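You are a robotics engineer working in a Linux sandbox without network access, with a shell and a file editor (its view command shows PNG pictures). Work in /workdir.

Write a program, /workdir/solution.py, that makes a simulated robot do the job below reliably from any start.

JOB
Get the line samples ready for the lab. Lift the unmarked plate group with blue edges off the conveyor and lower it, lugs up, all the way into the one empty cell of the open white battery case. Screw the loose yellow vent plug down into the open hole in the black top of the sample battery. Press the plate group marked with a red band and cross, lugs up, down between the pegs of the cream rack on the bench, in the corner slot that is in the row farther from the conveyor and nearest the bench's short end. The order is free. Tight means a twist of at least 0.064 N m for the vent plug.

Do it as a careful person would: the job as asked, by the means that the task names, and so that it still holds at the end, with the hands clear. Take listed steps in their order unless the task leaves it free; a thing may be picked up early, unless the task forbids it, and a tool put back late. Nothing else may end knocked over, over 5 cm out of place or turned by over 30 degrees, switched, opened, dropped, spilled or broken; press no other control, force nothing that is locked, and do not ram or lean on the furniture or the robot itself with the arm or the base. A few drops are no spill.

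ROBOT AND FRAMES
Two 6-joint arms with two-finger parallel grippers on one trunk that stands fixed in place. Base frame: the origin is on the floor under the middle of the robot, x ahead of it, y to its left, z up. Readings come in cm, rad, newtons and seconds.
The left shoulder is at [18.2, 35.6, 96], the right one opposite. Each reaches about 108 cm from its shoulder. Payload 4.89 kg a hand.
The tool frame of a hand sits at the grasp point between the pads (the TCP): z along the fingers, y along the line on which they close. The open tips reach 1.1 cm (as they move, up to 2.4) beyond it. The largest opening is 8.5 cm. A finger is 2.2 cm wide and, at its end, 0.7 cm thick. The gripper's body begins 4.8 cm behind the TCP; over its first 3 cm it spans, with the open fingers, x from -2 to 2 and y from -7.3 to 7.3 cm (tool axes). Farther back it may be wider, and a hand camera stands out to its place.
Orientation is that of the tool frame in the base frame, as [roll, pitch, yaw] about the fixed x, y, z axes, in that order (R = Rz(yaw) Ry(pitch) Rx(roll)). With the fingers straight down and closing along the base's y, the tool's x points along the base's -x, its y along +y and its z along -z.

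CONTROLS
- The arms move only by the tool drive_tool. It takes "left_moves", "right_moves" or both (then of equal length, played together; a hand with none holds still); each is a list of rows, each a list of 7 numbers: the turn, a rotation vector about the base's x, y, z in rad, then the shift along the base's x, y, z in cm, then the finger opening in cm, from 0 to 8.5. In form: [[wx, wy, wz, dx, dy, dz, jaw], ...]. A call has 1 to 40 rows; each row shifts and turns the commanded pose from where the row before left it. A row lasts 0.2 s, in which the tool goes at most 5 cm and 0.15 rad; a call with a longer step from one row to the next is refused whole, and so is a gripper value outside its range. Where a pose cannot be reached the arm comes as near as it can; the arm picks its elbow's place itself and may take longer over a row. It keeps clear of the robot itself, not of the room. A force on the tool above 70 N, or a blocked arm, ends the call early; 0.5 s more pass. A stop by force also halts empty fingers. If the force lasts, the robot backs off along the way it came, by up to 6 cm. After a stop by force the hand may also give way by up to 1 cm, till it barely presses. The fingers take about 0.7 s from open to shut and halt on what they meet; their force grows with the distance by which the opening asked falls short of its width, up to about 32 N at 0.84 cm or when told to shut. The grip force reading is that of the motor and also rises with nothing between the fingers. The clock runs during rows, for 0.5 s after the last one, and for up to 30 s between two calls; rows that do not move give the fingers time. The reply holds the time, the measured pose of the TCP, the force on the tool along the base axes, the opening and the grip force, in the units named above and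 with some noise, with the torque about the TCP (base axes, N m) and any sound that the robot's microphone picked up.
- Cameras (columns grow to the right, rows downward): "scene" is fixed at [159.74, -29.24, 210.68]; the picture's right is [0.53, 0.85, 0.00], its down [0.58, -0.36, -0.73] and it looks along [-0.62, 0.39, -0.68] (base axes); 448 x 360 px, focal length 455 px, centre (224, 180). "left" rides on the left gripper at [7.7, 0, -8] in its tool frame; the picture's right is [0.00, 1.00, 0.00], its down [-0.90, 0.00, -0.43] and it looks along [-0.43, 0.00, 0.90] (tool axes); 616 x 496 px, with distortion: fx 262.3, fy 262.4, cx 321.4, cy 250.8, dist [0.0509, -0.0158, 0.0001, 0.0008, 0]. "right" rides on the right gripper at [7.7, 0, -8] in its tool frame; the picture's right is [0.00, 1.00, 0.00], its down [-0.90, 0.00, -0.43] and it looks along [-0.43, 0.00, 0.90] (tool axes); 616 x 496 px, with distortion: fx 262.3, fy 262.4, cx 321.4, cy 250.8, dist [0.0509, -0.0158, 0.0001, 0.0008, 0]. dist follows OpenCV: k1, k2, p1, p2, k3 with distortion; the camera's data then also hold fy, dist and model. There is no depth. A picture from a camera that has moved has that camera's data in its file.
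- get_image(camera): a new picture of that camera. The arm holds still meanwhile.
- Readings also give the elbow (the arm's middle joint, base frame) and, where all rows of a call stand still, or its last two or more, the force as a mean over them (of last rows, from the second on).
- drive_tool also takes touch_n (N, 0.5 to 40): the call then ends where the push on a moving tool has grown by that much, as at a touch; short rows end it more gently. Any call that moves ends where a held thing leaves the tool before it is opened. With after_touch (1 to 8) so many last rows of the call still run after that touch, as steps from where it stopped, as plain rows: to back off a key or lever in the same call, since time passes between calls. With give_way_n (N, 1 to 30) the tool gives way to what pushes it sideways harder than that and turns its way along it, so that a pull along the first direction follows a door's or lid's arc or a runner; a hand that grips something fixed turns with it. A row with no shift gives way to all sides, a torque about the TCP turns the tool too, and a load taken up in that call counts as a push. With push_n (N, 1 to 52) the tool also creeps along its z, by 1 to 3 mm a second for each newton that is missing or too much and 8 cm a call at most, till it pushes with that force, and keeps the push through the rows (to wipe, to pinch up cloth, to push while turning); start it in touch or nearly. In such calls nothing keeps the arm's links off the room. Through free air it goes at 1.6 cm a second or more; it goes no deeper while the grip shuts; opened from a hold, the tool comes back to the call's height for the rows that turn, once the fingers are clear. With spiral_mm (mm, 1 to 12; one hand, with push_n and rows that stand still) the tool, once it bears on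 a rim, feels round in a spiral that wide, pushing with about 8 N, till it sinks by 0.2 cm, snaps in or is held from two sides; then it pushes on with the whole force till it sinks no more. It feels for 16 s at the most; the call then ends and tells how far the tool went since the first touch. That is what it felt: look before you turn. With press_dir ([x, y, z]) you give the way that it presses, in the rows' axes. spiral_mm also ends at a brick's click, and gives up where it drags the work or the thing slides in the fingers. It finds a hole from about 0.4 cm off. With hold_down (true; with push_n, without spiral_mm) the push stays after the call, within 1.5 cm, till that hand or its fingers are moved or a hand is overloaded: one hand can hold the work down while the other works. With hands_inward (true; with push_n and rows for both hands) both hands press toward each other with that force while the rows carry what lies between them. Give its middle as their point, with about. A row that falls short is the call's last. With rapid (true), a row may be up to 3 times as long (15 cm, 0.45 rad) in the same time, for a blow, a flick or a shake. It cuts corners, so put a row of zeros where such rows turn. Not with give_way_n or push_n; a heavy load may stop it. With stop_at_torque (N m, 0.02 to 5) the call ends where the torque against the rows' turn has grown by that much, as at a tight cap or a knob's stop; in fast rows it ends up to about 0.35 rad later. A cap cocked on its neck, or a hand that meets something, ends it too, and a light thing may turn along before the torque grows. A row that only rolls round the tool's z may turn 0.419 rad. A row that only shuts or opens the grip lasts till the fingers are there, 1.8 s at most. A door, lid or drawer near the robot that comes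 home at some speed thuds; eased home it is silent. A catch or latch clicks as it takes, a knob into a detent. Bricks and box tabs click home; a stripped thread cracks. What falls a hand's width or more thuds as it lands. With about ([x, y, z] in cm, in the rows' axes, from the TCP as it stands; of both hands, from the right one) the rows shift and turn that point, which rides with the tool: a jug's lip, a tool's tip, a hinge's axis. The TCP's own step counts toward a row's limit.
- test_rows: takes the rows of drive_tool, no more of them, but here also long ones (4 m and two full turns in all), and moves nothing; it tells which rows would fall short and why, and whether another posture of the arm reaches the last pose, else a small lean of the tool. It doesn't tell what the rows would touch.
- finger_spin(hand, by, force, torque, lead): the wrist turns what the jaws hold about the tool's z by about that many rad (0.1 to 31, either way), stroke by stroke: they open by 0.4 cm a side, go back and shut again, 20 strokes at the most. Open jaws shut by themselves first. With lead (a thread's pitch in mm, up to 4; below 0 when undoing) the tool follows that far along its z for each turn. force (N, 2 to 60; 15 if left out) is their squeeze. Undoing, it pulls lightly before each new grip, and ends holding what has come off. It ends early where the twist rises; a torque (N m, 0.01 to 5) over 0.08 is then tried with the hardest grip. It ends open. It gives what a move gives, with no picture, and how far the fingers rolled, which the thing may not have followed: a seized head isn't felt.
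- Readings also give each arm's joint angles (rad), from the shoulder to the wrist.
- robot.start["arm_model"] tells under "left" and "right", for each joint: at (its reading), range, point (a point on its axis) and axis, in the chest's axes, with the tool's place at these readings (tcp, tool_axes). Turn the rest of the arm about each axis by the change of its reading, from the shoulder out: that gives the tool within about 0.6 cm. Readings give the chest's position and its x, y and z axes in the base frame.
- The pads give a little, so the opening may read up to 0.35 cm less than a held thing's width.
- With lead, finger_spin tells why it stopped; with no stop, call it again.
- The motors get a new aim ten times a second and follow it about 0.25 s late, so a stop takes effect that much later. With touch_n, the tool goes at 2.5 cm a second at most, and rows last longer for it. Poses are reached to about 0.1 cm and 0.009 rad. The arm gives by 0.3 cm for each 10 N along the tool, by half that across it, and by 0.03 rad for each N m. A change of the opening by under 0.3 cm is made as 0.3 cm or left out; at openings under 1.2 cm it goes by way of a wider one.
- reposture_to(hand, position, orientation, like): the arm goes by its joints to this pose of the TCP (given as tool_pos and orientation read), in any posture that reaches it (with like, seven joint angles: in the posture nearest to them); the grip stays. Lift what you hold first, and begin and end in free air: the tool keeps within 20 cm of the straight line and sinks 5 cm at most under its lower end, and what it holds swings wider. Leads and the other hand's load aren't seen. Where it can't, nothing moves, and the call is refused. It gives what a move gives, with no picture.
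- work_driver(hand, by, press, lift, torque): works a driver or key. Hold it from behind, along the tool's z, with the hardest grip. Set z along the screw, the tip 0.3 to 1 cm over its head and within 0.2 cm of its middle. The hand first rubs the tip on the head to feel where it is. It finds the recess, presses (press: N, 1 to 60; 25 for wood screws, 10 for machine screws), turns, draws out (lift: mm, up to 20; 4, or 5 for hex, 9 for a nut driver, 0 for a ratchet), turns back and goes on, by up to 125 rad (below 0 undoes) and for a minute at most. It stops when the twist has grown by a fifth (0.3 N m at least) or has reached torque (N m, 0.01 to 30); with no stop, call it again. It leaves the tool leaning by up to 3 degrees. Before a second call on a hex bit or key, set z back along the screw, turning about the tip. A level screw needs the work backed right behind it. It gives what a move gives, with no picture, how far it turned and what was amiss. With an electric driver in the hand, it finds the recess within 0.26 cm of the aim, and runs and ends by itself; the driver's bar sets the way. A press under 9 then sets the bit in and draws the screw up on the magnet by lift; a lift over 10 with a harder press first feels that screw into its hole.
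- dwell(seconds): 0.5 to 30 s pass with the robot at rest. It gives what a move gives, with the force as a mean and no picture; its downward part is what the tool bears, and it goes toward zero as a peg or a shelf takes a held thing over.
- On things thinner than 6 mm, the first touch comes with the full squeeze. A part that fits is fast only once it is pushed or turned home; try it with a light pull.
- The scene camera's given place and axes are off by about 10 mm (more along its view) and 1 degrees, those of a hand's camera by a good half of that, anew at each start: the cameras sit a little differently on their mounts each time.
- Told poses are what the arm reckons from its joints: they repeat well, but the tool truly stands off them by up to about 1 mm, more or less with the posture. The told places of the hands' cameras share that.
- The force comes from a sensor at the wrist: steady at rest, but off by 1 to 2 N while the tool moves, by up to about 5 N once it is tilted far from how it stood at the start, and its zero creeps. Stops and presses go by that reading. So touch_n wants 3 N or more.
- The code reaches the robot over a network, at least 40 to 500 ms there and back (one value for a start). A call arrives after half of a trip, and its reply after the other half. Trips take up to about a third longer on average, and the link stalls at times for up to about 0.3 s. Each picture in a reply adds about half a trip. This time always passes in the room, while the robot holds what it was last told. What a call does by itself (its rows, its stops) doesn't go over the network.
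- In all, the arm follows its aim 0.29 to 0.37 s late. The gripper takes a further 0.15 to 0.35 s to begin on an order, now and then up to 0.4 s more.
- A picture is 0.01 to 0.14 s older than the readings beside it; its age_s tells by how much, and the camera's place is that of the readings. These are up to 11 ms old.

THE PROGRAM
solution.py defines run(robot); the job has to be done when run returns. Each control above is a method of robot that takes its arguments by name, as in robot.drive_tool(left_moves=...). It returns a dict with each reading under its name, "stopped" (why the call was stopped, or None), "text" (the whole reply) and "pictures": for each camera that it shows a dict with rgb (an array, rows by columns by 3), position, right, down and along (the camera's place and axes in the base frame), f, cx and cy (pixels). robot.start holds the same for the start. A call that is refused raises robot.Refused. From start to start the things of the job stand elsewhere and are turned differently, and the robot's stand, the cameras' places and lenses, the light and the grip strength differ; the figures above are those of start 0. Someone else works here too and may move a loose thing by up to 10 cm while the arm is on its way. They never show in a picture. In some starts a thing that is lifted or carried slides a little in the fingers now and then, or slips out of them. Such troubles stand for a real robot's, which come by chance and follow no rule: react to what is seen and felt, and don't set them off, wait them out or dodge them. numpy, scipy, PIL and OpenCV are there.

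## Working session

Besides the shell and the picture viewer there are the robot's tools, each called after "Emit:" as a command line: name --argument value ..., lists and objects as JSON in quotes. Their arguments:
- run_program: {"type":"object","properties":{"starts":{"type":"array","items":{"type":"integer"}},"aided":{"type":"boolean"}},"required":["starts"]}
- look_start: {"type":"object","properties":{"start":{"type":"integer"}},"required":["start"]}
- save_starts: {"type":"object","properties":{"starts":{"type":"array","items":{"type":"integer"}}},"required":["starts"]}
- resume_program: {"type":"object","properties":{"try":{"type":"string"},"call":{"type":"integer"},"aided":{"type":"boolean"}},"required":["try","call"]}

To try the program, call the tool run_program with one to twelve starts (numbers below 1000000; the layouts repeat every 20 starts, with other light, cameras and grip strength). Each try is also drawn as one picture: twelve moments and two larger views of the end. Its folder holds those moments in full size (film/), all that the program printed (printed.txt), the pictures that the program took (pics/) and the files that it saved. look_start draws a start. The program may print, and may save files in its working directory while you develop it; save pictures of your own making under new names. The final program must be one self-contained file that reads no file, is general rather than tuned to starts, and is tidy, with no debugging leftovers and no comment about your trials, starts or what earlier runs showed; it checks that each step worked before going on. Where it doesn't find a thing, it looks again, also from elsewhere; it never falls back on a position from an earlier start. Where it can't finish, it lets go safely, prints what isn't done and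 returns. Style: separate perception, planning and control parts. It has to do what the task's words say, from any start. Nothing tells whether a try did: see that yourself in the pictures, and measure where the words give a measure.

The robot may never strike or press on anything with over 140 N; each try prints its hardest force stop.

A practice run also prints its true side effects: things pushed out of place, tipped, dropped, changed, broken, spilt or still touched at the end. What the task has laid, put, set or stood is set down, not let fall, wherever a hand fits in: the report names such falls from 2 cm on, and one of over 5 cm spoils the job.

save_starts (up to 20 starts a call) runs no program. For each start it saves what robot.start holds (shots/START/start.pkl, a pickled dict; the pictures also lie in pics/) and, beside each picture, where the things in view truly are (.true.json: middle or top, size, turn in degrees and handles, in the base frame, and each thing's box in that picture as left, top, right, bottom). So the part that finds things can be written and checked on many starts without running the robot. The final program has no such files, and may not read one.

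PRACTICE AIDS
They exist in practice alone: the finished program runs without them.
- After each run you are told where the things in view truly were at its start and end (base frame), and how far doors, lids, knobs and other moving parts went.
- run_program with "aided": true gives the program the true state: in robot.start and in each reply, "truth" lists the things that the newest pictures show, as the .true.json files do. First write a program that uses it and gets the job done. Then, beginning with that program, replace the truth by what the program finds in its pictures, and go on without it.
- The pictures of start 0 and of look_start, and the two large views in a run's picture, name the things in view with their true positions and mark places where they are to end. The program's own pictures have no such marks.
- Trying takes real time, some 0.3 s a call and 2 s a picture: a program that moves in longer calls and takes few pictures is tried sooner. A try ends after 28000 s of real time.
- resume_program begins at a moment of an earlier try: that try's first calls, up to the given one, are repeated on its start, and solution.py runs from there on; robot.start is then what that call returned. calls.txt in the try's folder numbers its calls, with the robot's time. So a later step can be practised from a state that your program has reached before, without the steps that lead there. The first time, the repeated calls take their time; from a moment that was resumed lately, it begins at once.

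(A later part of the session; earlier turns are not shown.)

Emit:
run_program --starts '[2,7,10,14,18,19]' --aided true

```text
start 2: the program ran to its end; ended at 440 s after 198 calls; force stops 0; side effects: none; picture: runs/031_start2/film.png
truly, at the start (base frame, cm): plate group middle [107.5, 54.1, 99.5], turned 45.0 degrees; dry sample battery middle [93.0, -37.3, 99.6], turned -142.0 degrees; red-crossed plate group middle [48.4, -1.8, 97.5], turned 45.0 degrees; fourth rack slot top [82.7, -1.4, 90.8], turned 45.0 degrees; white plate group middle [66.6, 6.5, 97.9], turned 135.0 degrees; white plate group middle [69.8, 9.7, 97.9], turned 135.0 degrees; white plate group middle [73.0, 12.9, 97.9], turned 135.0 degrees; empty battery case middle [74.6, 14.5, 98.0], turned 135.0 degrees; vent plug middle [62.9, -5.0, 90.8], turned 45.0 degrees; white plate group middle [79.4, 19.3, 97.9], turned 135.0 degrees
truly, at the end (base frame, cm): plate group middle [107.5, 54.1, 99.5], turned 45.0 degrees; dry sample battery middle [93.0, -37.3, 99.6], turned -142.0 degrees; red-crossed plate group middle [82.7, -1.5, 98.3], turned 45.0 degrees; fourth rack slot top [82.7, -1.4, 90.8], turned 45.0 degrees
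truly, parts that move: tamper foot slides from 0 (shut) to 28 (open) mm: -0 at the start, -0 to -0 on the way, -0 at the end; slat belt slides from 0 (shut) to 520 (open) mm: -0 at the start, -0 to -0 on the way, -0 at the end; top bench drawer slides from 0 (shut) to 380 (open) mm: 0 at the start, 0 to 0 on the way, 0 at the end
DROP loo [61.  -5.  98.4]
Trying to screw the vent plug into the sample battery: dropped.
TRACE (array([58.5,  2.8, 91. ]), 0, 180) true [([58.5, 2.8, 90.8], 110.0, 180)]
SHIFT loo air tilt 180->90 [58.  3. 91.] [ 71. -20.  91.] grip 0 135 4.7
TRACE (array([ 70.6, -19.3,  91.4]), -31, 90) true [([70.6, -19.3, 91.4], -120.0, 90)]
SHIFT loo air tilt 90->42 [ 71. -19.  92.] [ 71. -20.  91.] grip 0 75 4.7
TRACE (array([ 69.4, -18.4,  90.9]), 0, 0) true [([69.4, -18.4, 90.8], -61.0, 0)]
Trying to press the red-marked plate group into the rack: the robot refused a move: row 6 steps farther than a row can; nothing moved.
The job is done.

start 7: the program ran to its end; ended at 512 s after 205 calls; force stops 0; side effects: none; picture: runs/031_start7/film.png
truly, at the start (base frame, cm): plate group middle [111.0, 50.6, 99.5], turned 45.0 degrees; dry sample battery middle [89.9, -45.8, 99.6], turned -140.0 degrees; red-crossed plate group middle [51.6, -5.0, 97.5], turned 45.0 degrees; fourth rack slot top [86.3, -5.0, 90.8], turned 45.0 degrees
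truly, at the end (base frame, cm): plate group middle [111.0, 50.6, 99.5], turned 45.0 degrees; dry sample battery middle [89.9, -45.8, 99.6], turned -140.0 degrees; red-crossed plate group middle [86.2, -5.0, 98.3], turned 45.0 degrees; fourth rack slot top [86.3, -5.0, 90.8], turned 45.0 degrees
truly, parts that move: tamper foot slides from 0 (shut) to 28 (open) mm: -0 at the start, -0 to -0 on the way, -0 at the end; slat belt slides from 0 (shut) to 520 (open) mm: -0 at the start, -0 to -0 on the way, -0 at the end; top bench drawer slides from 0 (shut) to 380 (open) mm: 0 at the start, 0 to 0 on the way, 0 at the end
DROP loo [66.5 -4.  98.2]
Trying to screw the vent plug into the sample battery: dropped.
TRACE (array([ 68.3, -13.5,  90.9]), 0, 0) true [([68.3, -13.5, 90.8], -111.0, 0)]
Trying to press the red-marked plate group into the rack: the robot refused a move: row 5 steps farther than a row can; nothing moved.
Trying to press the red-marked plate group into the rack: the right hand stopped in row 9 (right hand): the held thing left the tool; the commanded pose is now the measured one.
TRACE (array([50.9, -5.9, 97.5]), 44, 0) true [([50.8, -5.9, 97.5], 44.0, 0)]
Trying to press the red-marked plate group into the rack: the right hand stopped in row 4 (right hand): the held thing left the tool; the commanded pose is now the measured one.
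TRACE (array([78.3, -0.5, 97.6]), 45, 0) true [([78.3, -0.5, 97.5], 45.0, 0)]
SHIFT red path tilt 0->0 [78. -0. 98.] [72. -7. 98.] grip 90 0.0 3.0
The job is done.

start 10: the program crashed; ended at 105 s after 41 calls; force stops 0; side effects: vent plug is still touched; picture: runs/031_start10/film.png
truly, at the start (base frame, cm): plate group middle [107.5, 54.1, 99.5], turned 45.0 degrees; dry sample battery middle [69.6, -28.7, 99.6], turned -126.0 degrees; red-crossed plate group middle [43.4, 3.2, 97.5], turned 45.0 degrees; fourth rack slot top [82.7, -1.4, 90.8], turned 45.0 degrees; vent plug middle [65.4, -22.9, 108.2], turned -126.0 degrees; vent plug middle [69.1, -25.5, 108.2], turned -126.0 degrees; vent plug middle [72.8, -28.2, 108.2], turned -126.0 degrees; vent plug middle [76.5, -30.8, 108.2], turned -126.0 degrees; vent plug middle [62.9, -5.0, 90.8], turned 45.0 degrees; vent plug middle [80.2, -33.5, 108.2], turned -126.0 degrees; white plate group middle [61.6, 11.5, 97.9], turned 135.0 degrees
truly, at the end (base frame, cm): plate group middle [107.5, 54.1, 99.5], turned 45.0 degrees; dry sample battery middle [69.6, -28.7, 99.6], turned -126.0 degrees; red-crossed plate group middle [43.4, 3.2, 97.5], turned 45.0 degrees; fourth rack slot top [82.7, -1.4, 90.8], turned 45.0 degrees; vent plug middle [62.9, -5.0, 111.7], turned 42.0 degrees; vent plug middle [65.4, -22.9, 108.2], turned -126.0 degrees; vent plug middle [69.1, -25.5, 108.2], turned -126.0 degrees; white plate group middle [61.6, 11.5, 97.9], turned 135.0 degrees; white plate group middle [64.8, 14.7, 97.9], turned 135.0 degrees; vent plug middle [72.8, -28.2, 108.2], turned -126.0 degrees; white plate group middle [68.0, 17.9, 97.9], turned 135.0 degrees;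 vent plug middle [76.5, -30.8, 108.2], turned -126.0 degrees; empty battery case middle [69.6, 19.5, 98.0], turned 135.0 degrees; vent plug middle [80.2, -33.5, 108.2], turned -126.0 degrees; white plate group middle [74.4, 24.3, 97.9], turned 135.0 degrees; white plate group middle [77.6, 27.5, 97.9], turned 135.0 degrees
truly, parts that move: tamper foot slides from 0 (shut) to 28 (open) mm: -0 at the start, -0 to -0 on the way, -0 at the end; slat belt slides from 0 (shut) to 520 (open) mm: -0 at the start, -0 to -0 on the way, -0 at the end; top bench drawer slides from 0 (shut) to 380 (open) mm: 0 at the start, 0 to 0 on the way, 0 at the end
Traceback (most recent call last):
  File "solution.py", line 2026, in run
    try: _r(robot)
         ~~^^^^^^^
  File "solution.py", line 1984, in run
    undone = [step for step in undone if not step.complete()]
                                             ~~~~~~~~~~~~~^^
  File "solution.py", line 1543, in complete
    self.work()
    ~~~~~~~~~^^
  File "solution.py", line 1896, in work
    self.bring()
    ~~~~~~~~~~^^
  File "solution.py", line 1928, in bring
    self.carry(seated.shifted(3.5 * UP))
    ~~~~~~~~~~^^^^^^^^^^^^^^^^^^^^^^^^^^
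  File "solution.py", line 2043, in carry
    C=[c for c in C if min(assess('right',[c],hand_spheres(6),self.obstacles()))>.6]; low=C[_rng.integers(min(len(C),6))]
                                                                                            ~~~~~~~~~~~~~^^^^^^^^^^^^^^^
  File "numpy/random/_generator.pyx", line 677, in numpy.random._generator.Generator.integers
  File "numpy/random/_bounded_integers.pyx", line 1334, in numpy.random._bounded_integers._rand_int64
ValueError: high <= 0

start 14: the program crashed; ended at 107 s after 40 calls; force stops 0; side effects: vent plug is still touched; picture: runs/031_start14/film.png
truly, at the start (base frame, cm): plate group middle [107.5, 54.1, 99.5], turned 45.0 degrees; dry sample battery middle [75.9, -35.6, 99.6], turned -142.0 degrees; red-crossed plate group middle [43.6, -1.6, 97.5], turned 45.0 degrees; fourth rack slot top [82.7, -1.4, 90.8], turned 45.0 degrees; vent plug middle [73.3, -28.9, 108.2], turned -142.0 degrees; vent plug middle [76.2, -32.4, 108.2], turned -142.0 degrees; vent plug middle [79.0, -36.0, 108.2], turned -142.0 degrees
truly, at the end (base frame, cm): plate group middle [107.5, 54.1, 99.5], turned 45.0 degrees; dry sample battery middle [75.9, -35.6, 99.6], turned -142.0 degrees; red-crossed plate group middle [43.6, -1.6, 97.5], turned 45.0 degrees; fourth rack slot top [82.7, -1.4, 90.8], turned 45.0 degrees; vent plug middle [62.9, -4.9, 111.6], turned 45.0 degrees; white plate group middle [61.8, 6.6, 97.9], turned 135.0 degrees; white plate group middle [65.0, 9.8, 97.9], turned 135.0 degrees; white plate group middle [68.2, 13.0, 97.9], turned 135.0 degrees; vent plug middle [73.3, -28.9, 108.2], turned -142.0 degrees; empty battery case middle [69.8, 14.6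, 98.0], turned 135.0 degrees; vent plug middle [76.2, -32.4, 108.2], turned -142.0 degrees; white plate group middle [74.6, 19.4, 97.9], turned 135.0 degrees; white plate group middle [77.8, 22.6, 97.9], turned 135.0 degrees; vent plug middle [79.0, -36.0, 108.2], turned -142.0 degrees; vent plug middle [81.8, -39.6, 108.2], turned -142.0 degrees; vent plug middle [84.7, -43.1, 108.2], turned -142.0 degrees
truly, parts that move: tamper foot slides from 0 (shut) to 28 (open) mm: -0 at the start, -0 to -0 on the way, -0 at the end; slat belt slides from 0 (shut) to 520 (open) mm: -0 at the start, -0 to -0 on the way, -0 at the end; top bench drawer slides from 0 (shut) to 380 (open) mm: 0 at the start, 0 to 0 on the way, 0 at the end
Traceback (most recent call last):
  File "solution.py", line 2026, in run
    try: _r(robot)
         ~~^^^^^^^
  File "solution.py", line 1984, in run
    undone = [step for step in undone if not step.complete()]
                                             ~~~~~~~~~~~~~^^
  File "solution.py", line 1543, in complete
    self.work()
    ~~~~~~~~~^^
  File "solution.py", line 1896, in work
    self.bring()
    ~~~~~~~~~~^^
  File "solution.py", line 1928, in bring
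    self.carry(seated.shifted(3.5 * UP))
    ~~~~~~~~~~^^^^^^^^^^^^^^^^^^^^^^^^^^
  File "solution.py", line 2043, in carry
    C=[c for c in C if min(assess('right',[c],hand_spheres(6),self.obstacles()))>.6]; low=C[_rng.integers(min(len(C),6))]
                                                                                            ~~~~~~~~~~~~~^^^^^^^^^^^^^^^
  File "numpy/random/_generator.pyx", line 677, in numpy.random._generator.Generator.integers
  File "numpy/random/_bounded_integers.pyx", line 1334, in numpy.random._bounded_integers._rand_int64
ValueError: high <= 0

start 18: the program crashed; ended at 104 s after 40 calls; force stops 0; side effects: vent plug is still touched; picture: runs/031_start18/film.png
truly, at the start (base frame, cm): plate group middle [111.0, 50.6, 99.5], turned 45.0 degrees; dry sample battery middle [79.5, -39.8, 99.6], turned -135.0 degrees; red-crossed plate group middle [51.9, -0.4, 97.5], turned 45.0 degrees; fourth rack slot top [86.3, -5.0, 90.8], turned 45.0 degrees; vent plug middle [76.3, -33.4, 108.2], turned -135.0 degrees; vent plug middle [79.5, -36.7, 108.2], turned -135.0 degrees; vent plug middle [66.5, -8.5, 90.8], turned 45.0 degrees
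truly, at the end (base frame, cm): plate group middle [111.0, 50.6, 99.5], turned 45.0 degrees; dry sample battery middle [79.5, -39.8, 99.6], turned -135.0 degrees; red-crossed plate group middle [51.9, -0.4, 97.5], turned 45.0 degrees; fourth rack slot top [86.3, -5.0, 90.8], turned 45.0 degrees; vent plug middle [66.4, -8.6, 111.6], turned 45.0 degrees; white plate group middle [70.1, 7.8, 97.9], turned 135.0 degrees; white plate group middle [73.3, 11.0, 97.9], turned 135.0 degrees; vent plug middle [76.3, -33.4, 108.2], turned -135.0 degrees; white plate group middle [76.5, 14.2, 97.9], turned 135.0 degrees; vent plug middle [79.5, -36.7, 108.2], turned -135.0 degrees; empty battery case middle [78.1, 15.8, 98.0], turned 135.0 degrees; vent plug middle [82.7, -39.9, 108.2], turned -135.0 degrees; white plate group middle [82.9, 20.6, 97.9], turned 135.0 degrees; vent plug middle [85.9, -43.1, 108.2], turned -135.0 degrees; white plate group middle [86.1, 23.8, 97.9], turned 135.0 degrees; vent plug middle [89.1, -46.3, 108.2], turned -135.0 degrees
truly, parts that move: tamper foot slides from 0 (shut) to 28 (open) mm: -0 at the start, -0 to -0 on the way, -0 at the end; slat belt slides from 0 (shut) to 520 (open) mm: -0 at the start, -0 to -0 on the way, -0 at the end; top bench drawer slides from 0 (shut) to 380 (open) mm: 0 at the start, 0 to 0 on the way, 0 at the end
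Traceback (most recent call last):
  File "solution.py", line 2026, in run
    try: _r(robot)
         ~~^^^^^^^
  File "solution.py", line 1984, in run
    undone = [step for step in undone if not step.complete()]
                                             ~~~~~~~~~~~~~^^
  File "solution.py", line 1543, in complete
    self.work()
    ~~~~~~~~~^^
  File "solution.py", line 1896, in work
    self.bring()
    ~~~~~~~~~~^^
  File "solution.py", line 1928, in bring
    self.carry(seated.shifted(3.5 * UP))
    ~~~~~~~~~~^^^^^^^^^^^^^^^^^^^^^^^^^^
  File "solution.py", line 2043, in carry
    C=[c for c in C if min(assess('right',[c],hand_spheres(6),self.obstacles()))>.6]; low=C[_rng.integers(min(len(C),6))]
                                                                                            ~~~~~~~~~~~~~^^^^^^^^^^^^^^^
  File "numpy/random/_generator.pyx", line 677, in numpy.random._generator.Generator.integers
  File "numpy/random/_bounded_integers.pyx", line 1334, in numpy.random._bounded_integers._rand_int64
ValueError: high <= 0

start 19: the program crashed; ended at 107 s after 40 calls; force stops 0; side effects: vent plug is still touched; picture: runs/031_start19/film.png
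truly, at the start (base frame, cm): plate group middle [104.0, 57.7, 99.5], turned 45.0 degrees; dry sample battery middle [83.9, -27.8, 99.6], turned 42.0 degrees; red-crossed plate group middle [39.9, 6.8, 97.5], turned 45.0 degrees; fourth rack slot top [79.2, 2.1, 90.8], turned 45.0 degrees; vent plug middle [74.7, -20.8, 108.2], turned 42.0 degrees; vent plug middle [77.8, -24.2, 108.2], turned 42.0 degrees; vent plug middle [59.4, -1.4, 90.8], turned 45.0 degrees; vent plug middle [80.8, -27.6, 108.2], turned 42.0 degrees; white plate group middle [58.1, 15.1, 97.9], turned 135.0 degrees; vent plug middle [83.8, -31.0, 108.2], turned 42.0 degrees
truly, at the end (base frame, cm): plate group middle [104.0, 57.7, 99.5], turned 45.0 degrees; dry sample battery middle [83.9, -27.8, 99.6], turned 42.0 degrees; red-crossed plate group middle [39.9, 6.8, 97.5], turned 45.0 degrees; fourth rack slot top [79.2, 2.1, 90.8], turned 45.0 degrees; vent plug middle [59.4, -1.4, 111.7], turned 45.0 degrees; white plate group middle [58.1, 15.1, 97.9], turned 135.0 degrees; vent plug middle [74.7, -20.8, 108.2], turned 42.0 degrees; white plate group middle [61.2, 18.3, 97.9], turned 135.0 degrees; white plate group middle [64.4, 21.5, 97.9], turned 135.0 degrees; vent plug middle [77.8, -24.2, 108.2], turned 42.0 degrees; empty battery case middle [66.0, 23.1, 98.0], turned 135.0 degrees; vent plug middle [80.8, -27.6, 108.2], turned 42.0 degrees; white plate group middle [70.8, 27.8, 97.9], turned 135.0 degrees; vent plug middle [83.8, -31.0, 108.2], turned 42.0 degrees; white plate group middle [74.0, 31.0, 97.9], turned 135.0 degrees; vent plug middle [86.8, -34.3, 108.2], turned 42.0 degrees
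truly, parts that move: tamper foot slides from 0 (shut) to 28 (open) mm: -0 at the start, -0 to -0 on the way, -0 at the end; slat belt slides from 0 (shut) to 520 (open) mm: -0 at the start, -0 to -0 on the way, -0 at the end
Traceback (most recent call last):
  File "solution.py", line 2026, in run
    try: _r(robot)
         ~~^^^^^^^
  File "solution.py", line 1984, in run
    undone = [step for step in undone if not step.complete()]
                                             ~~~~~~~~~~~~~^^
  File "solution.py", line 1543, in complete
    self.work()
    ~~~~~~~~~^^
  File "solution.py", line 1896, in work
    self.bring()
    ~~~~~~~~~~^^
  File "solution.py", line 1928, in bring
    self.carry(seated.shifted(3.5 * UP))
    ~~~~~~~~~~^^^^^^^^^^^^^^^^^^^^^^^^^^
  File "solution.py", line 2043, in carry
    C=[c for c in C if min(assess('right',[c],hand_spheres(6),self.obstacles()))>.6]; low=C[_rng.integers(min(len(C),6))]
                                                                                            ~~~~~~~~~~~~~^^^^^^^^^^^^^^^
  File "numpy/random/_generator.pyx", line 677, in numpy.random._generator.Generator.integers
  File "numpy/random/_bounded_integers.pyx", line 1334, in numpy.random._bounded_integers._rand_int64
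ValueError: high <= 0
```

```bash
cd /workdir; ls; ls dev; cat dev/b.sh; wc -l dev/s*.py dev/dbg.py
```

```text
dev
dev_v4
dev_v5
dev_v6
pics
runs
shots
solution.py
start0
summ.py
v
b.sh
base.py
cal.py
col.py
data.py
dbg.py
e1.py
e10.py
e11.py
e12.py
e2.py
e3.py
e4.py
e5.py
e6.py
e7.py
e8.py
e9.py
ed.py
ik.py
kin.py
lg.sh
mont.py
ortho.py
s1_geom.py
s2a_cam.py
s2b_fit.py
s2c_things.py
s2d_fallen.py
s3_plan.py
s3b_grips.py
s4_ctrl.py
s5a_place.py
s5b_job.py
sh.py
t1.py
t10.py
t11.py
t12.py
t13.py
t14.py
t15.py
t16.py
t17.py
t18.py
t19.py
t2.py
t20.py
t21.py
t22.py
t23.py
t24.py
t25.py
t26.py
t26b.py
t27.py
t28.py
t3.py
t30.py
t31.py
t32.py
t33.py
t34.py
t35.py
t36.py
t37.py
t38.py
t39.py
t4.py
t40.py
t41.py
t42.py
t43.py
t5.py
t6.py
t7.py
t8.py
t9.py
tr.py
x1.py
x2.py
x3.py
#!/bin/bash
cd /workdir; cat dev/s[1-5]*.py dev/dbg.py $@ > solution.py; python -m pyflakes solution.py 2>/dev/null | head; python -c "import ast;ast.parse(open('solution.py').read())"
  158 dev/s1_geom.py
  148 dev/s2a_cam.py
  194 dev/s2b_fit.py
  207 dev/s2c_things.py
  100 dev/s2d_fallen.py
  186 dev/s3_plan.py
  286 dev/s3b_grips.py
   90 dev/s4_ctrl.py
  149 dev/s5a_place.py
  470 dev/s5b_job.py
   13 dev/sh.py
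   43 dev/dbg.py
 2044 total
```

```bash
cd /workdir; cat dev/s5a_place.py dev/s5b_job.py
```

```text
# ======================================================================================================
# The workplace: what has been seen, and how the hands get about in it
# ======================================================================================================

PARKED = {'left': Pose(np.array([38.0, 55.0, 130.0]), 0, 0), 'right': Pose(np.array([38.0, -40.0, 130.0]), 0, 0)}
SURVEY = {  # x, y, z, heading, tilt: views of the hand's side of the room that overlap and differ in direction
    'right': [(50, -20, 136, 0, 0), (48, -8, 130, 75, -15), (66, -6, 126, 45, 0),
              (80, -30, 128, 0, 15), (70, -36, 130, -60, 10), (52, -16, 127, -115, -10)],
    'left': [(52, 26, 134, 0, 0), (50, 14, 128, -115, -15), (64, 20, 126, -55, -10),
             (66, 24, 126, 70, -5), (76, 32, 125, 35, 25), (80, 46, 124, 0, 25)]}
IN_SIGHT = {'right': [SAMPLE_BATTERY, OPEN_CASE, RED_GROUP, PEG_RACK, LOOSE_PLUG], 'left': [OPEN_CASE, BLUE_GROUP]}
CARRIED = (RED_GROUP, BLUE_GROUP, LOOSE_PLUG)
CLOSE_LOOKS = {  # the height looked at, the distance, the tilt, and the headings from the arm's own direction
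    RED_GROUP: (10, 23, 10, (65, 0)), BLUE_GROUP: (9, 23, 35, (8, 33)), OPEN_CASE: (16, 24, 0, (-20, 45)),
    PEG_RACK: (1.2, 27, 0, (-30, 40)), LOOSE_PLUG: (1, 24, 5, (-30, 30)), SAMPLE_BATTERY: (18, 23, 0, (-40, 40))}


def other(hand):
    return 'left' if hand == 'right' else 'right'


class Workplace:
    def __init__(self, robot):
        readings = dict(robot.start)
        self.robot = robot
        self.arms = {hand: Arm(robot, hand, readings) for hand in PARKED}
        self.cameras = {hand: Camera() for hand in PARKED}
        self.shapes = {hand: hand_spheres(8.5) for hand in PARKED}
        self.surveys = {hand: 0 for hand in PARKED}
        self.places, self.first_places = {}, {}

    @property
    def conveyor(self):
        """The conveyor is known by the place and the heading of the group that stood on it."""
        return self.first_places.get(BLUE_GROUP)

    def open_places(self, kind):
        """The places between the things on the bench that have the most room round them."""
        feet = [box.foot for box in self.first_places.values() if box.foot[2] == BENCH_Z]
        points = np.unique([a + share * (b - a) for a, b in itertools.combinations(feet, 2) for share in (0, 0.25, 0.5, 0.75, 1)], axis=0)
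        return sorted(points, key=lambda point: -min(solid.distance(point) for solid in self.solids(kind)))[:3]

    def screens(self, *without):
        return [box for kind, box in self.places.items() if kind not in (PEG_RACK, LOOSE_PLUG, *without)]

    def solids(self, *without):
        return [part for kind, box in self.places.items() if kind not in without
                for part in (battery_parts(box) if kind is SAMPLE_BATTERY else [box])]

    def obstacles(self, hand, *without):
        second = body(other(hand), [self.arms[other(hand)].pose], self.shapes[other(hand)])[1][0]
        return furniture(self.places.get(PEG_RACK), self.conveyor) + self.solids(*without) + [Spheres(second)]

    def go(self, hand, goal, step=4.5, tolerance=1.0, load=None):
        arm = self.arms[hand]
        way = route(hand, arm.pose, unwound(hand, goal), self.shapes[hand], self.obstacles(hand, load), load is not None)
        for via in way[:-1]:
            arm.reach([via], step, 1.5)
        arm.reach(way[-1:], step, tolerance)

    def open(self, hand, jaw):
        """Sets the opening of an empty hand for its next move."""
        self.arms[hand].jaw = jaw
        self.shapes[hand] = hand_spheres(jaw)

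    def park(self, hand):
        if np.linalg.norm(self.arms[hand].pose.point - PARKED[hand].point) > 2:
            self.go(hand, PARKED[hand])

    def picture(self, hand):
        view = View(self.robot.get_image(camera=hand)['pictures'][hand], self.arms[hand].gap)
        view.mount(self.cameras[hand].error)
        return view

    def survey(self, hand, kinds):
        """Looks over the hand's side of the room, each time from other places; returns the pictures."""
        self.park(other(hand))
        self.open(hand, 8.5)
        again, views = self.surveys[hand], []
        self.surveys[hand] += 1
        for *point, heading, tilt in SURVEY[hand]:
            shift = min(again, 1) * (2 * UP + 5 * direction(180 + 35 * (again % 5 - 2)))
            with suppress(Trouble):
                self.go(hand, Pose(np.array(point) + shift, heading + 5 * ((again + 2) % 5 - 2), tilt))
                views.append(self.picture(hand))
        if not again:
            self.cameras[hand].calibrate(views)
        for kind in kinds:
            self.note(kind, kind.find(views, self.screens(kind)))
        return views

    def note(self, kind, box):
        """Keeps the place of a thing; without a place, forgets it."""
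        if box is None:
            self.places.pop(kind, None)
            return
        if kind is not SAMPLE_BATTERY:
            box = min(both_ways(box), key=lambda way: abs(wrap(way.heading - bearing(box.foot))))
        self.places[kind] = box
        self.first_places.setdefault(kind, box)

    def look(self, hand, target, distance, tilt, headings, screens):
        views = []
        for heading in headings:
            self.go(hand, viewpoint(hand, target, bearing(target - arm_base(hand)) + heading, tilt, distance,
                                    self.shapes[hand], self.obstacles(hand), screens))
            views.append(self.picture(hand))
        return views

    def locate(self, hand, kind, spot=lambda box: box.foot):
        """The exact place of a thing and close pictures of it. What has gone from its place is searched for anew."""
        height, distance, tilt, headings = CLOSE_LOOKS[kind]
        self.park(other(hand))
        for attempt in range(4):
            screens = self.screens(kind)
            if kind not in self.places:
                views = self.survey(hand, [kind])
                if kind not in self.places and kind in CARRIED:
                    self.note(kind, find_fallen(kind, Space(views, self.solids(kind, PEG_RACK, LOOSE_PLUG))))
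            if box := self.places.get(kind):
                views = self.look(hand, spot(box) + height * box.axes[:, 2], distance, tilt,
                                  np.add(headings, 6 * attempt * (-1) ** attempt), screens)
                box = kind.refit(views, box, screens)
                self.note(kind, box or kind.find(views, screens))
                if box:
                    return self.places[kind], views
        raise Trouble(f'the {kind.name} was not found')

    def trace(self, hand, kind, foot):
        """Looks for a thing that has fallen from `foot`. Until it is found, the hands keep out of where it may be."""
        self.park(other(hand))
        self.places[kind] = Box(at_height(foot, BENCH_Z), 0, (32, 32, foot[2] + kind.size[2] - BENCH_Z), 16)
        views = []
        for heading in (0, 50, -50, 100, -100):
            with suppress(Trouble):
                views += self.look(hand, at_height(foot, (foot[2] + BENCH_Z + kind.size[2]) / 2), 27, 5, [heading], [])
        self.note(kind, find_fallen(kind, Space(views, self.solids(kind, PEG_RACK, LOOSE_PLUG), foot[:2] - 26, foot[:2] + 26)))

    def confirm(self, kind, views, screens=()):
        """Makes sure by a last look, as far as it shows, that a thing still stands where it was found."""
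        box = self.places[kind]
        fit = kind.fit(views, box, [*self.screens(kind), *screens], 0.7)
        if fit.samples < kind.least_samples:
            return box
        if fit.score < 0.8 * kind.least_score or np.linalg.norm(fit.point - box.foot) > 0.8:
            raise Trouble(f'the {kind.name} does not show where it stood')
        return fit.box(kind.size)


# ======================================================================================================
# The job
# ======================================================================================================

TRIES = 5
TIGHT = 0.064               # N m
FEELS = sorted(itertools.product((0, 0.3, -0.3, 0.6, -0.6), (0, 0.3, -0.3)), key=np.linalg.norm)[:11]


class Step:
    """One of the three parts of the job: work on it, make sure that it is done, and try again if it is not."""
    title, hand, kind = '', 'right', None
    bulk, landing_force = np.zeros((0, 4)), 4.0

    def __init__(self, place):
        self.place, self.arm = place, place.arms[self.hand]
        self.grip = None
        self.hold = None            # how the thing sits in the hand
        self.way_up = []            # the poses by which it was lifted
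        self.way_back = None        # a free pose that the hand can go straight back to from a tight place

    def complete(self):
        for _ in range(TRIES):
            with attempting(self.title):
                self.work()
                self.check()
                return True
            self.recover()
        return False

    def recover(self):
        """Gets the hand clear. What it still holds is set down, what it has lost is looked for."""
        with attempting(f'put the {self.kind.name} back'):
            self.arm.grip(self.arm.jaw)
            if self.laden():
                self.back_off()
                self.put_back()
        with attempting('get the hand clear'):
            if self.laden():
                self.arm.meets(-30 * UP, 8, 0.5)
            foot = self.held()[0] if self.hold else None
            self.let_go()
            if foot is not None:
                self.arm.move(plan_lift(self.hand, self.arm.pose, 7), 2.0)
                self.place.trace(self.hand, self.kind, foot)

    def held(self):
        """The held thing's foot and axes."""
        return self.hold.seen_from(*self.arm.frame)

    def laden(self):
        return self.hold is not None and self.arm.gap > 0.5

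    def check_hold(self):
        if not self.arm.holds(self.grip.width):
            raise Trouble(f'the {self.kind.name} is not in the fingers, which are {self.arm.gap:.1f} cm apart')

    def obstacles(self):
        return self.place.obstacles(self.hand, self.kind)

    def prepare(self):
        """Finds the thing and plans for it. If it stands or lies so that there is no plan, it is first shifted."""
        for _ in range(4):
            thing, _ = self.place.locate(self.hand, self.kind)
            if plan := self.plan_for(thing):
                return plan
            if not (move := self.plan_shift(thing)):
                break
            self.shift(move)
        raise Trouble(f'no grip reaches the {self.kind.name} as it stands or lies')

    def good_places(self, headings):
        """Free places on the bench from which there is a plan."""
        boxes = [Box(point, heading, self.kind.size) for point in self.place.open_places(self.kind) for heading in headings]
        return [box for box in boxes if box.shifted(UP).clearance(self.obstacles()) > 1.4 and self.plan_for(box)]

    def shift(self, move):
        self.take(move, 5)
        end = move.path[-1] if move.path else move.grip.pose(self.hand, move.target)
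        if move.path:
            self.hold, self.way_back = None, None
            self.arm.move(move.path, 0.7, touch_n=30)
        else:
            self.lift(self.held()[0][2] + 7)
            self.carry(end.shifted(5 * UP))
            self.arm.meets(-6 * UP, self.landing_force)
        self.place.note(self.kind, move.target.shifted(at_height(self.arm.pose.point - end.point, 0)))
        self.way_back = plan_lift(self.hand, self.arm.pose, 5)[-1]
        self.let_go()

    def take(self, move, height):
        """Closes the hand on the thing, after a last look at it from `height` above."""
        self.grip, pose = move.grip, move.grip.pose(self.hand, move.thing)
        hover = plan_lift(self.hand, pose, height)[-1]
        self.place.open(self.hand, self.grip.opening)
        self.place.go(self.hand, hover, tolerance=0.2)
        self.place.confirm(self.kind, [self.place.picture(self.hand)])
        self.way_back = hover
        if self.arm.meets(pose.point - self.arm.pose.point, 6, 1.0):
            raise Trouble(f'the fingers met something on their way to the {self.kind.name}')
        self.arm.grip(0)
        self.hold, self.way_up = self.grip.hold, [pose]

    def lift(self, foot_z):
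        """Lifts the thing until its foot is at `foot_z`."""
        path = plan_lift(self.hand, self.way_up[0], max(3.0, foot_z - self.held()[0][2]))
        load = np.c_[self.hold.point + self.bulk[:, :3] @ self.hold.axes.T, self.bulk[:, 3]]
        self.place.shapes[self.hand] = np.vstack([hand_spheres(self.grip.width), load])
        self.way_up, self.way_back = self.way_up + path, None
        self.arm.move(path, 1.0)
        self.check_hold()

    def carry(self, goal):
        self.place.go(self.hand, goal, 2.5, 0.25, self.kind)
        self.check_hold()

    def put_back(self):
        self.carry(self.way_up[-1])
        self.way_back = self.way_up[-1]
        if not self.arm.move(self.way_up[::-1], 0.5, touch_n=10):
            self.arm.meets(-0.5 * UP, 6)
        self.let_go()

    def let_go(self, widest=WIDE):
        self.place.open(self.hand, min(widest, self.grip.opening if self.grip else 8.5))
        self.arm.grip(self.arm.jaw)
        self.hold = None
        self.back_off()

    def back_off(self):
        goal, self.way_back = self.way_back, None
        if goal:
            self.arm.move([goal], 1.2)

    def feel_top(self, hand, point, heading, tilt, force, above=2.5):
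        """Presses on a point with the shut fingers; returns how much higher than that it was met."""
        arm, pose = self.place.arms[hand], lug_pose(point, heading, tilt, 0.0, 0.0)
        self.place.open(hand, 0.0)
        self.place.go(hand, pose.shifted(above * UP), tolerance=0.15)
        arm.meets(-(above + 1.8) * UP, force, 0.2)
        excess = arm.pose.point[2] - pose.point[2]
        arm.shift(2.5 * UP)
        return excess


class GroupStep(Step):
    held_model, bulk, landing_force = None, GROUP_SPHERES, 12.0

    def plan_shift(self, group):
        """Sets the group down in a good place; where its faces cannot be gripped, it is first moved by a lug."""
        obstacles = self.obstacles()
        move = plan_transfer(self.hand, FALLEN_GROUP_GRIPS, both_ways(group), self.good_places(range(0, 360, 45)), obstacles)
        if not move and group.tilt > 12:
            return plan_stand_up(self.hand, group, obstacles)
        if not move and group.foot[2] < BENCH_Z + 1:
            return plan_pull(self.hand, group, self.place.open_places(self.kind)[0], obstacles)
        return move

    def held_box(self):
        return Box.of(*self.held(), WITH_LUGS)

    def over(self, pocket, z):
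        return self.hold.pose_for(self.hand, replace(pocket, foot=at_height(pocket.foot, z)))

    def side_views(self):
        """Pictures of the hanging group, taken by the other hand."""
        second = other(self.hand)
        self.place.open(second, 8.5)
        views = self.place.look(second, self.held()[0] + UP, 26, 25, (-10, 25), self.place.screens(self.kind))
        self.check_hold()
        return views

    def fit_held(self, views):
        foot, axes = self.held()
        return max((fit_edges(views, self.held_model, foot - slide * UP, axes, [1.2, 0.2, 0.8, 0, 7, 0]) for slide in range(4)),
                   key=lambda fit: fit.score)

    def correct_hold(self, fit):
        """The group may have slid or turned between the fingers."""
        if fit.samples < 20 or fit.score < 0.3:
            raise Trouble(f'the {self.kind.name} does not show in the hand as it should')
        self.hold = Hold.of(fit.point, fit.axes, *self.arm.frame)

    def enter(self, pocket, rim_z):
        """Feels the foot of the held group in past the rim of a pocket, a little aside if it bears on the rim."""
        self.way_back = self.over(pocket, rim_z + 3)
        for x, y in FEELS:
            aim = self.over(replace(pocket, foot=pocket.point(x, y)), rim_z - 2)
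            self.arm.reach([replace(aim, point=at_height(aim.point, self.arm.pose.point[2]))], 1.0)
            if not self.arm.meets((aim.point[2] - self.arm.pose.point[2]) * UP, 3.5):
                return
            self.arm.shift(UP)
            self.check_hold()
        raise Trouble(f'the {self.kind.name} does not go in')


class RackRedGroup(GroupStep):
    title, kind, held_model = 'press the red-marked plate group into the rack', RED_GROUP, RED_GROUP_MODEL + BLUE_GROUP_MODEL
    slot, pressed = None, False

    def find_slot(self):
        """The rack is screwed to the bench, so one close look at it is enough."""
        place = self.place
        if place.conveyor is None:
            place.locate('left', BLUE_GROUP)
        rack, _ = place.locate('right', PEG_RACK, lambda box: rack_slot(box, place.conveyor).foot)
        return rack_slot(rack, place.conveyor)

    def plan_for(self, group):
        return plan_transfer('right', BENCH_GRIPS, both_ways(group), both_ways(self.slot), self.obstacles())

    def work(self):
        if self.pressed:
            return
        place, rim_z = self.place, BENCH_Z + RACK[2]
        self.slot = self.slot or self.find_slot()
        move = self.prepare()
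        slot = move.target
        self.take(move, 8)
        self.lift(rim_z + 4)
        self.cross_pegs(slot, rim_z)
        self.enter(slot, rim_z)
        self.arm.shift((slot.foot[2] - self.held()[0][2] - 1.5) * UP, 0.5, touch_n=20)
        place.note(RED_GROUP, slot)
        self.way_back = self.arm.pose.shifted(8 * UP)
        self.let_go(6.0)
        self.pressed = True

    def cross_pegs(self, slot, rim_z):
        """The group passes so low over the pegs that it cannot fall on them and topple."""
        beside = beside_rack(slot, self.place.places[PEG_RACK])
        self.carry(self.over(beside, rim_z + 4))
        fit = self.fit_held([self.place.picture('right')])
        if fit.samples < 120 or fit.score < 0.6:
            fit = self.fit_held(self.side_views() + [self.place.picture('right')])
            self.place.park('left')
        self.correct_hold(fit)
        self.way_back = self.arm.pose
        self.arm.reach([self.over(beside, rim_z + 0.8)], 1.0)
        if self.arm.meets(self.over(slot, rim_z + 0.8).point - self.arm.pose.point, 4, 0.5):
            raise Trouble('the group met a peg on its way to the slot')

    def check(self):
        place, slot = self.place, self.slot
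        views = place.look('right', slot.point(0, 0, 2), 27, 0, (-30, 40), place.screens())
        fit = fit_edges(views, RED_GROUP_MODEL, slot.foot, slot.axes, [0.8, 0.8, 1.5, 0, 0, 0])
        self.pressed = RED_GROUP.convincing(fit) and np.linalg.norm(fit.point - slot.foot) < 0.6
        if not self.pressed:
            place.trace('right', RED_GROUP, slot.point(0, 0, RACK[2]))
            raise Trouble('the group does not show at the bottom of its slot')


class LoadBlueGroup(GroupStep):
    title, hand, kind, held_model = 'lower the blue-edged plate group into the case', 'left', BLUE_GROUP, BLUE_GROUP_MODEL
    cell_x = None

    def cell(self, case):
        foot = case.point(self.cell_x, 0, CASE_FLOOR)
        return min(both_ways(Box(foot, case.heading + 90, WITH_LUGS)),
                   key=lambda way: abs(wrap(way.heading - bearing(foot - arm_base('left')))))

    def cell_is_empty(self):
        case, views = self.place.locate('left', OPEN_CASE)
        empty = empty_cells(views, case)
        if len(empty) > 1 or not empty and self.cell_x is None:
            self.place.survey('left', [OPEN_CASE])
            raise Trouble(f'the case shows {len(empty)} empty cells')
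        if empty:
            self.cell_x = empty[0]
        return bool(empty)

    def work(self):
        place, rim_z = self.place, BENCH_Z + CASE[2]
        seen_outside = self.cell_x is not None and BLUE_GROUP in place.places
        if not seen_outside and not self.cell_is_empty():
            return
        self.take(self.prepare(), 5)
        self.lift(rim_z + 4)
        self.carry(self.over(self.cell(place.places[OPEN_CASE]), rim_z + 4))
        cell = self.line_up()
        self.enter(cell, rim_z)
        pose = self.arm.pose
        lowest = pose.point[2] - tip_reach(GROUP[1]) * cosd(pose.tilt) - 1.1 * sind(pose.tilt)
        if self.arm.meets((rim_z + 0.6 - lowest) * UP, 10, 0.5):
            raise Trouble('the group sticks in the cell')
        self.hand_over(cell)

    def check(self):
        """The cell has to show plates, and the lug has to be felt as low as it is with the group on the floor."""
        place = self.place
        if self.cell_is_empty():
            raise Trouble('the cell is still empty')
        place.park('left')
        cell = self.cell(place.places[OPEN_CASE])
        heading, tilt = plan_lug_grip('right', cell, cell.foot[2], 5.5, place.obstacles('right', OPEN_CASE))
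        excess = self.feel_top('right', cell.point(LUG_X, 0, WITH_LUGS[2]), heading, tilt, 10, 4.5)
        if abs(excess) > 0.5:
            raise Trouble(f'the lug of the group in the case stands {excess:.1f} cm too high')

    def plan_for(self, group):
        return plan_belt_grip('left', group, self.place.conveyor, self.obstacles())

    def plan_shift(self, group):
        conveyor = self.place.conveyor
        if group.tilt < 25 and abs((group.foot - conveyor.foot) @ direction(conveyor.heading)) < 12:
            return plan_drag('left', group, conveyor, self.obstacles())
        return super().plan_shift(group)

    def line_up(self):
        """The second hand looks at the hanging group and the case together; returns the cell as it sees it."""
        views = self.side_views()
        self.correct_hold(self.fit_held(views + [self.place.picture('left')]))
        return self.cell(self.place.confirm(OPEN_CASE, views, [self.held_box()]))

    def hand_over(self, cell):
        """The fingers that hold the faces do not fit into the cell, so the second hand lowers the group by a lug."""
        second = self.place.arms['right']
        height = self.take_lug(cell)
        self.way_back = self.arm.pose.drawn_back(8)
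        self.place.note(BLUE_GROUP, None)
        self.let_go(5.5)
        second.shift(-0.25 * direction(cell.heading) - 1.0 * UP, 0.4)
        second.shift((0.3 - height) * UP, 0.4, touch_n=14)
        self.free_second_hand()

    def take_lug(self, cell):
        """The second hand feels for the top of the free lug and grips it; returns how high the group hangs."""
        place, second = self.place, self.place.arms['right']
        place.shapes['left'] = hand_spheres(GROUP[1])
        group = replace(cell, foot=at_height(cell.foot, self.held()[0][2]))
        heading, tilt = plan_lug_grip('right', group, cell.foot[2], 3.5, place.obstacles('right', OPEN_CASE, BLUE_GROUP))
        lug = group.point(LUG_X, 0, WITH_LUGS[2])
        for _ in range(3):
            lug = lug + self.feel_top('right', lug, heading, tilt, 3) * UP
            self.check_hold()
            grip = lug_pose(lug, heading, tilt, LUG_DEPTH)
            place.open('right', LUG_OPEN)
            second.reach([grip.shifted(2 * UP)], 1.0)
            if not second.meets(grip.point - second.pose.point, 5, 0.4):
                second.grip(0)
                if second.holds(LUG_WIDTH):
                    return lug[2] - WITH_LUGS[2] - cell.foot[2]
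            self.free_second_hand()
        raise Trouble('the second hand gets no hold of the lug')

    def free_second_hand(self):
        second = self.place.arms['right']
        if second.pose.point[2] < BENCH_Z + CASE[2] + 8:
            self.place.open('right', LUG_WIDTH + 0.5)
            second.grip(second.jaw)
            second.shift(4 * UP)

    def recover(self):
        with attempting('get the second hand clear'):
            self.free_second_hand()
            self.place.park('right')
        super().recover()


class ScrewInPlug(Step):
    title, kind = 'screw the vent plug into the sample battery', LOOSE_PLUG
    vent, plan, tight = None, None, False

    def hole_is_open(self):
        battery, views = self.place.locate('right', SAMPLE_BATTERY)
        vents = open_vents(views, battery)
        if len(vents) > 1 or not vents and self.plan is None:
            raise Trouble(f'the battery shows {len(vents)} open holes')
        if vents:
            self.vent, self.tight = vents[0], False
        return bool(vents)

    def hole(self):
        return self.place.places[SAMPLE_BATTERY].point(self.vent, VENT_Y, BATTERY[2])

    def work(self):
        if self.hole_is_open():
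            self.bring()
        elif not self.tight:
            self.return_to_plug()
        if not self.tight:
            self.screw()

    def check(self):
        if self.hole_is_open():
            raise Trouble('the hole is still open')

    def obstacles(self):
        lid = battery_parts(self.place.places[SAMPLE_BATTERY], self.vent)
        return self.place.obstacles('right', LOOSE_PLUG, SAMPLE_BATTERY) + lid

    def plan_for(self, plug):
        return plan_plug('right', plug, self.hole(), self.obstacles())

    def plan_shift(self, plug):
        return plan_plug_shift('right', plug, self.good_places([0]), self.obstacles())

    def shift(self, move):
        super().shift(move)
        self.place.trace('right', LOOSE_PLUG, move.target.foot)

    def bring(self):
        """Picks the plug up and sets it on the neck of its hole."""
        place, arm = self.place, self.arm
        self.plan = self.prepare()
        self.take(self.plan.pick, 6)
        self.check_hold()
        self.lift(self.hole()[2] + 3.5)
        seated = self.hold.pose_for('right', Box(self.hole(), self.plan.first, self.kind.size))
        self.carry(seated.shifted(3.5 * UP))
        place.confirm(SAMPLE_BATTERY, [place.picture('right')])
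        self.way_back = seated.shifted(4 * UP)
        arm.reach([seated.shifted(1.8 * UP)], 1.0, 0.08)
        if not arm.meets(-3.0 * UP, 4, 0.15):
            raise Trouble('the plug met no neck')
        self.hold = None
        place.note(LOOSE_PLUG, None)

    def return_to_plug(self):
        """Brings the open fingers round the plug that already sits on its neck."""
        grip = plug_pose(self.hole() + 0.4 * UP, self.plan.first, self.plan.tilt)
        self.place.note(LOOSE_PLUG, None)
        self.place.open('right', PLUG_OPEN)
        self.place.go('right', grip.shifted(3 * UP), tolerance=0.1)
        self.way_back = self.arm.pose
        if self.arm.meets(-3 * UP, 5):
            raise Trouble('the fingers met something on their way round the plug')
        self.arm.grip(0)

    def screw(self):
        """Turns stroke by stroke until the plug stands against the fingers with more than the twist asked for."""
        arm, axis, span, firm_strokes = self.arm, self.hole(), self.plan.first - self.plan.last, 0
        lowest = plug_pose(axis, 0, self.plan.tilt).point[2]
        squeeze = 2 * PLUG_RADIUS - 0.2 - 0.84 * min(1.0, 24 / float(arm.reading('gripper_force')))
        shares = np.linspace(0, 1, int(span / 4) + 2)
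        points, axes = stacked([arm.pose.turned_about(axis, -span * share) for share in shares])
        for stroke in range(int(900 / span)):
            arm.grip(squeeze)
            self.check_hold()
            sink = THREAD_LEAD * span / 360 if arm.pose.point[2] > lowest + 0.12 else 0
            arm.follow(points - np.outer(sink * shares, UP), axes)
            loaded, lever = arm.load, arm.frame[0] - axis
            arm.grip(PLUG_OPEN)
            force, torque = loaded - arm.load
            twist = torque[2] + np.cross(lever, force)[2] / 100
            firm_strokes = firm_strokes + 1 if twist > 1.4 * TIGHT else 0
            if firm_strokes == 2:
                self.tight, self.way_back = True, arm.pose.shifted(4 * UP)
                self.let_go()
                return
            too_high = max(0.0, arm.pose.point[2] - lowest - 0.5)
            arm.follow(points[::-1] - np.outer(too_high * shares, UP), axes[::-1])
        raise Trouble('the plug does not come tight')

    def let_go(self, widest=PLUG_OPEN):
        super().let_go(widest)


def run(robot):
    place = Workplace(robot)
    for hand in ('right', 'left'):
        with attempting('look over the room'):
            place.survey(hand, IN_SIGHT[hand])
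    undone = [step(place) for step in (ScrewInPlug, RackRedGroup, LoadBlueGroup)]
    for _ in range(2):
        undone = [step for step in undone if not step.complete()]
    for hand in PARKED:
        with attempting(f'draw the {hand} hand back'):
            place.park(hand)
    print(f'Not done: {"; ".join(step.title for step in undone)}.' if undone else 'The job is done.')
```

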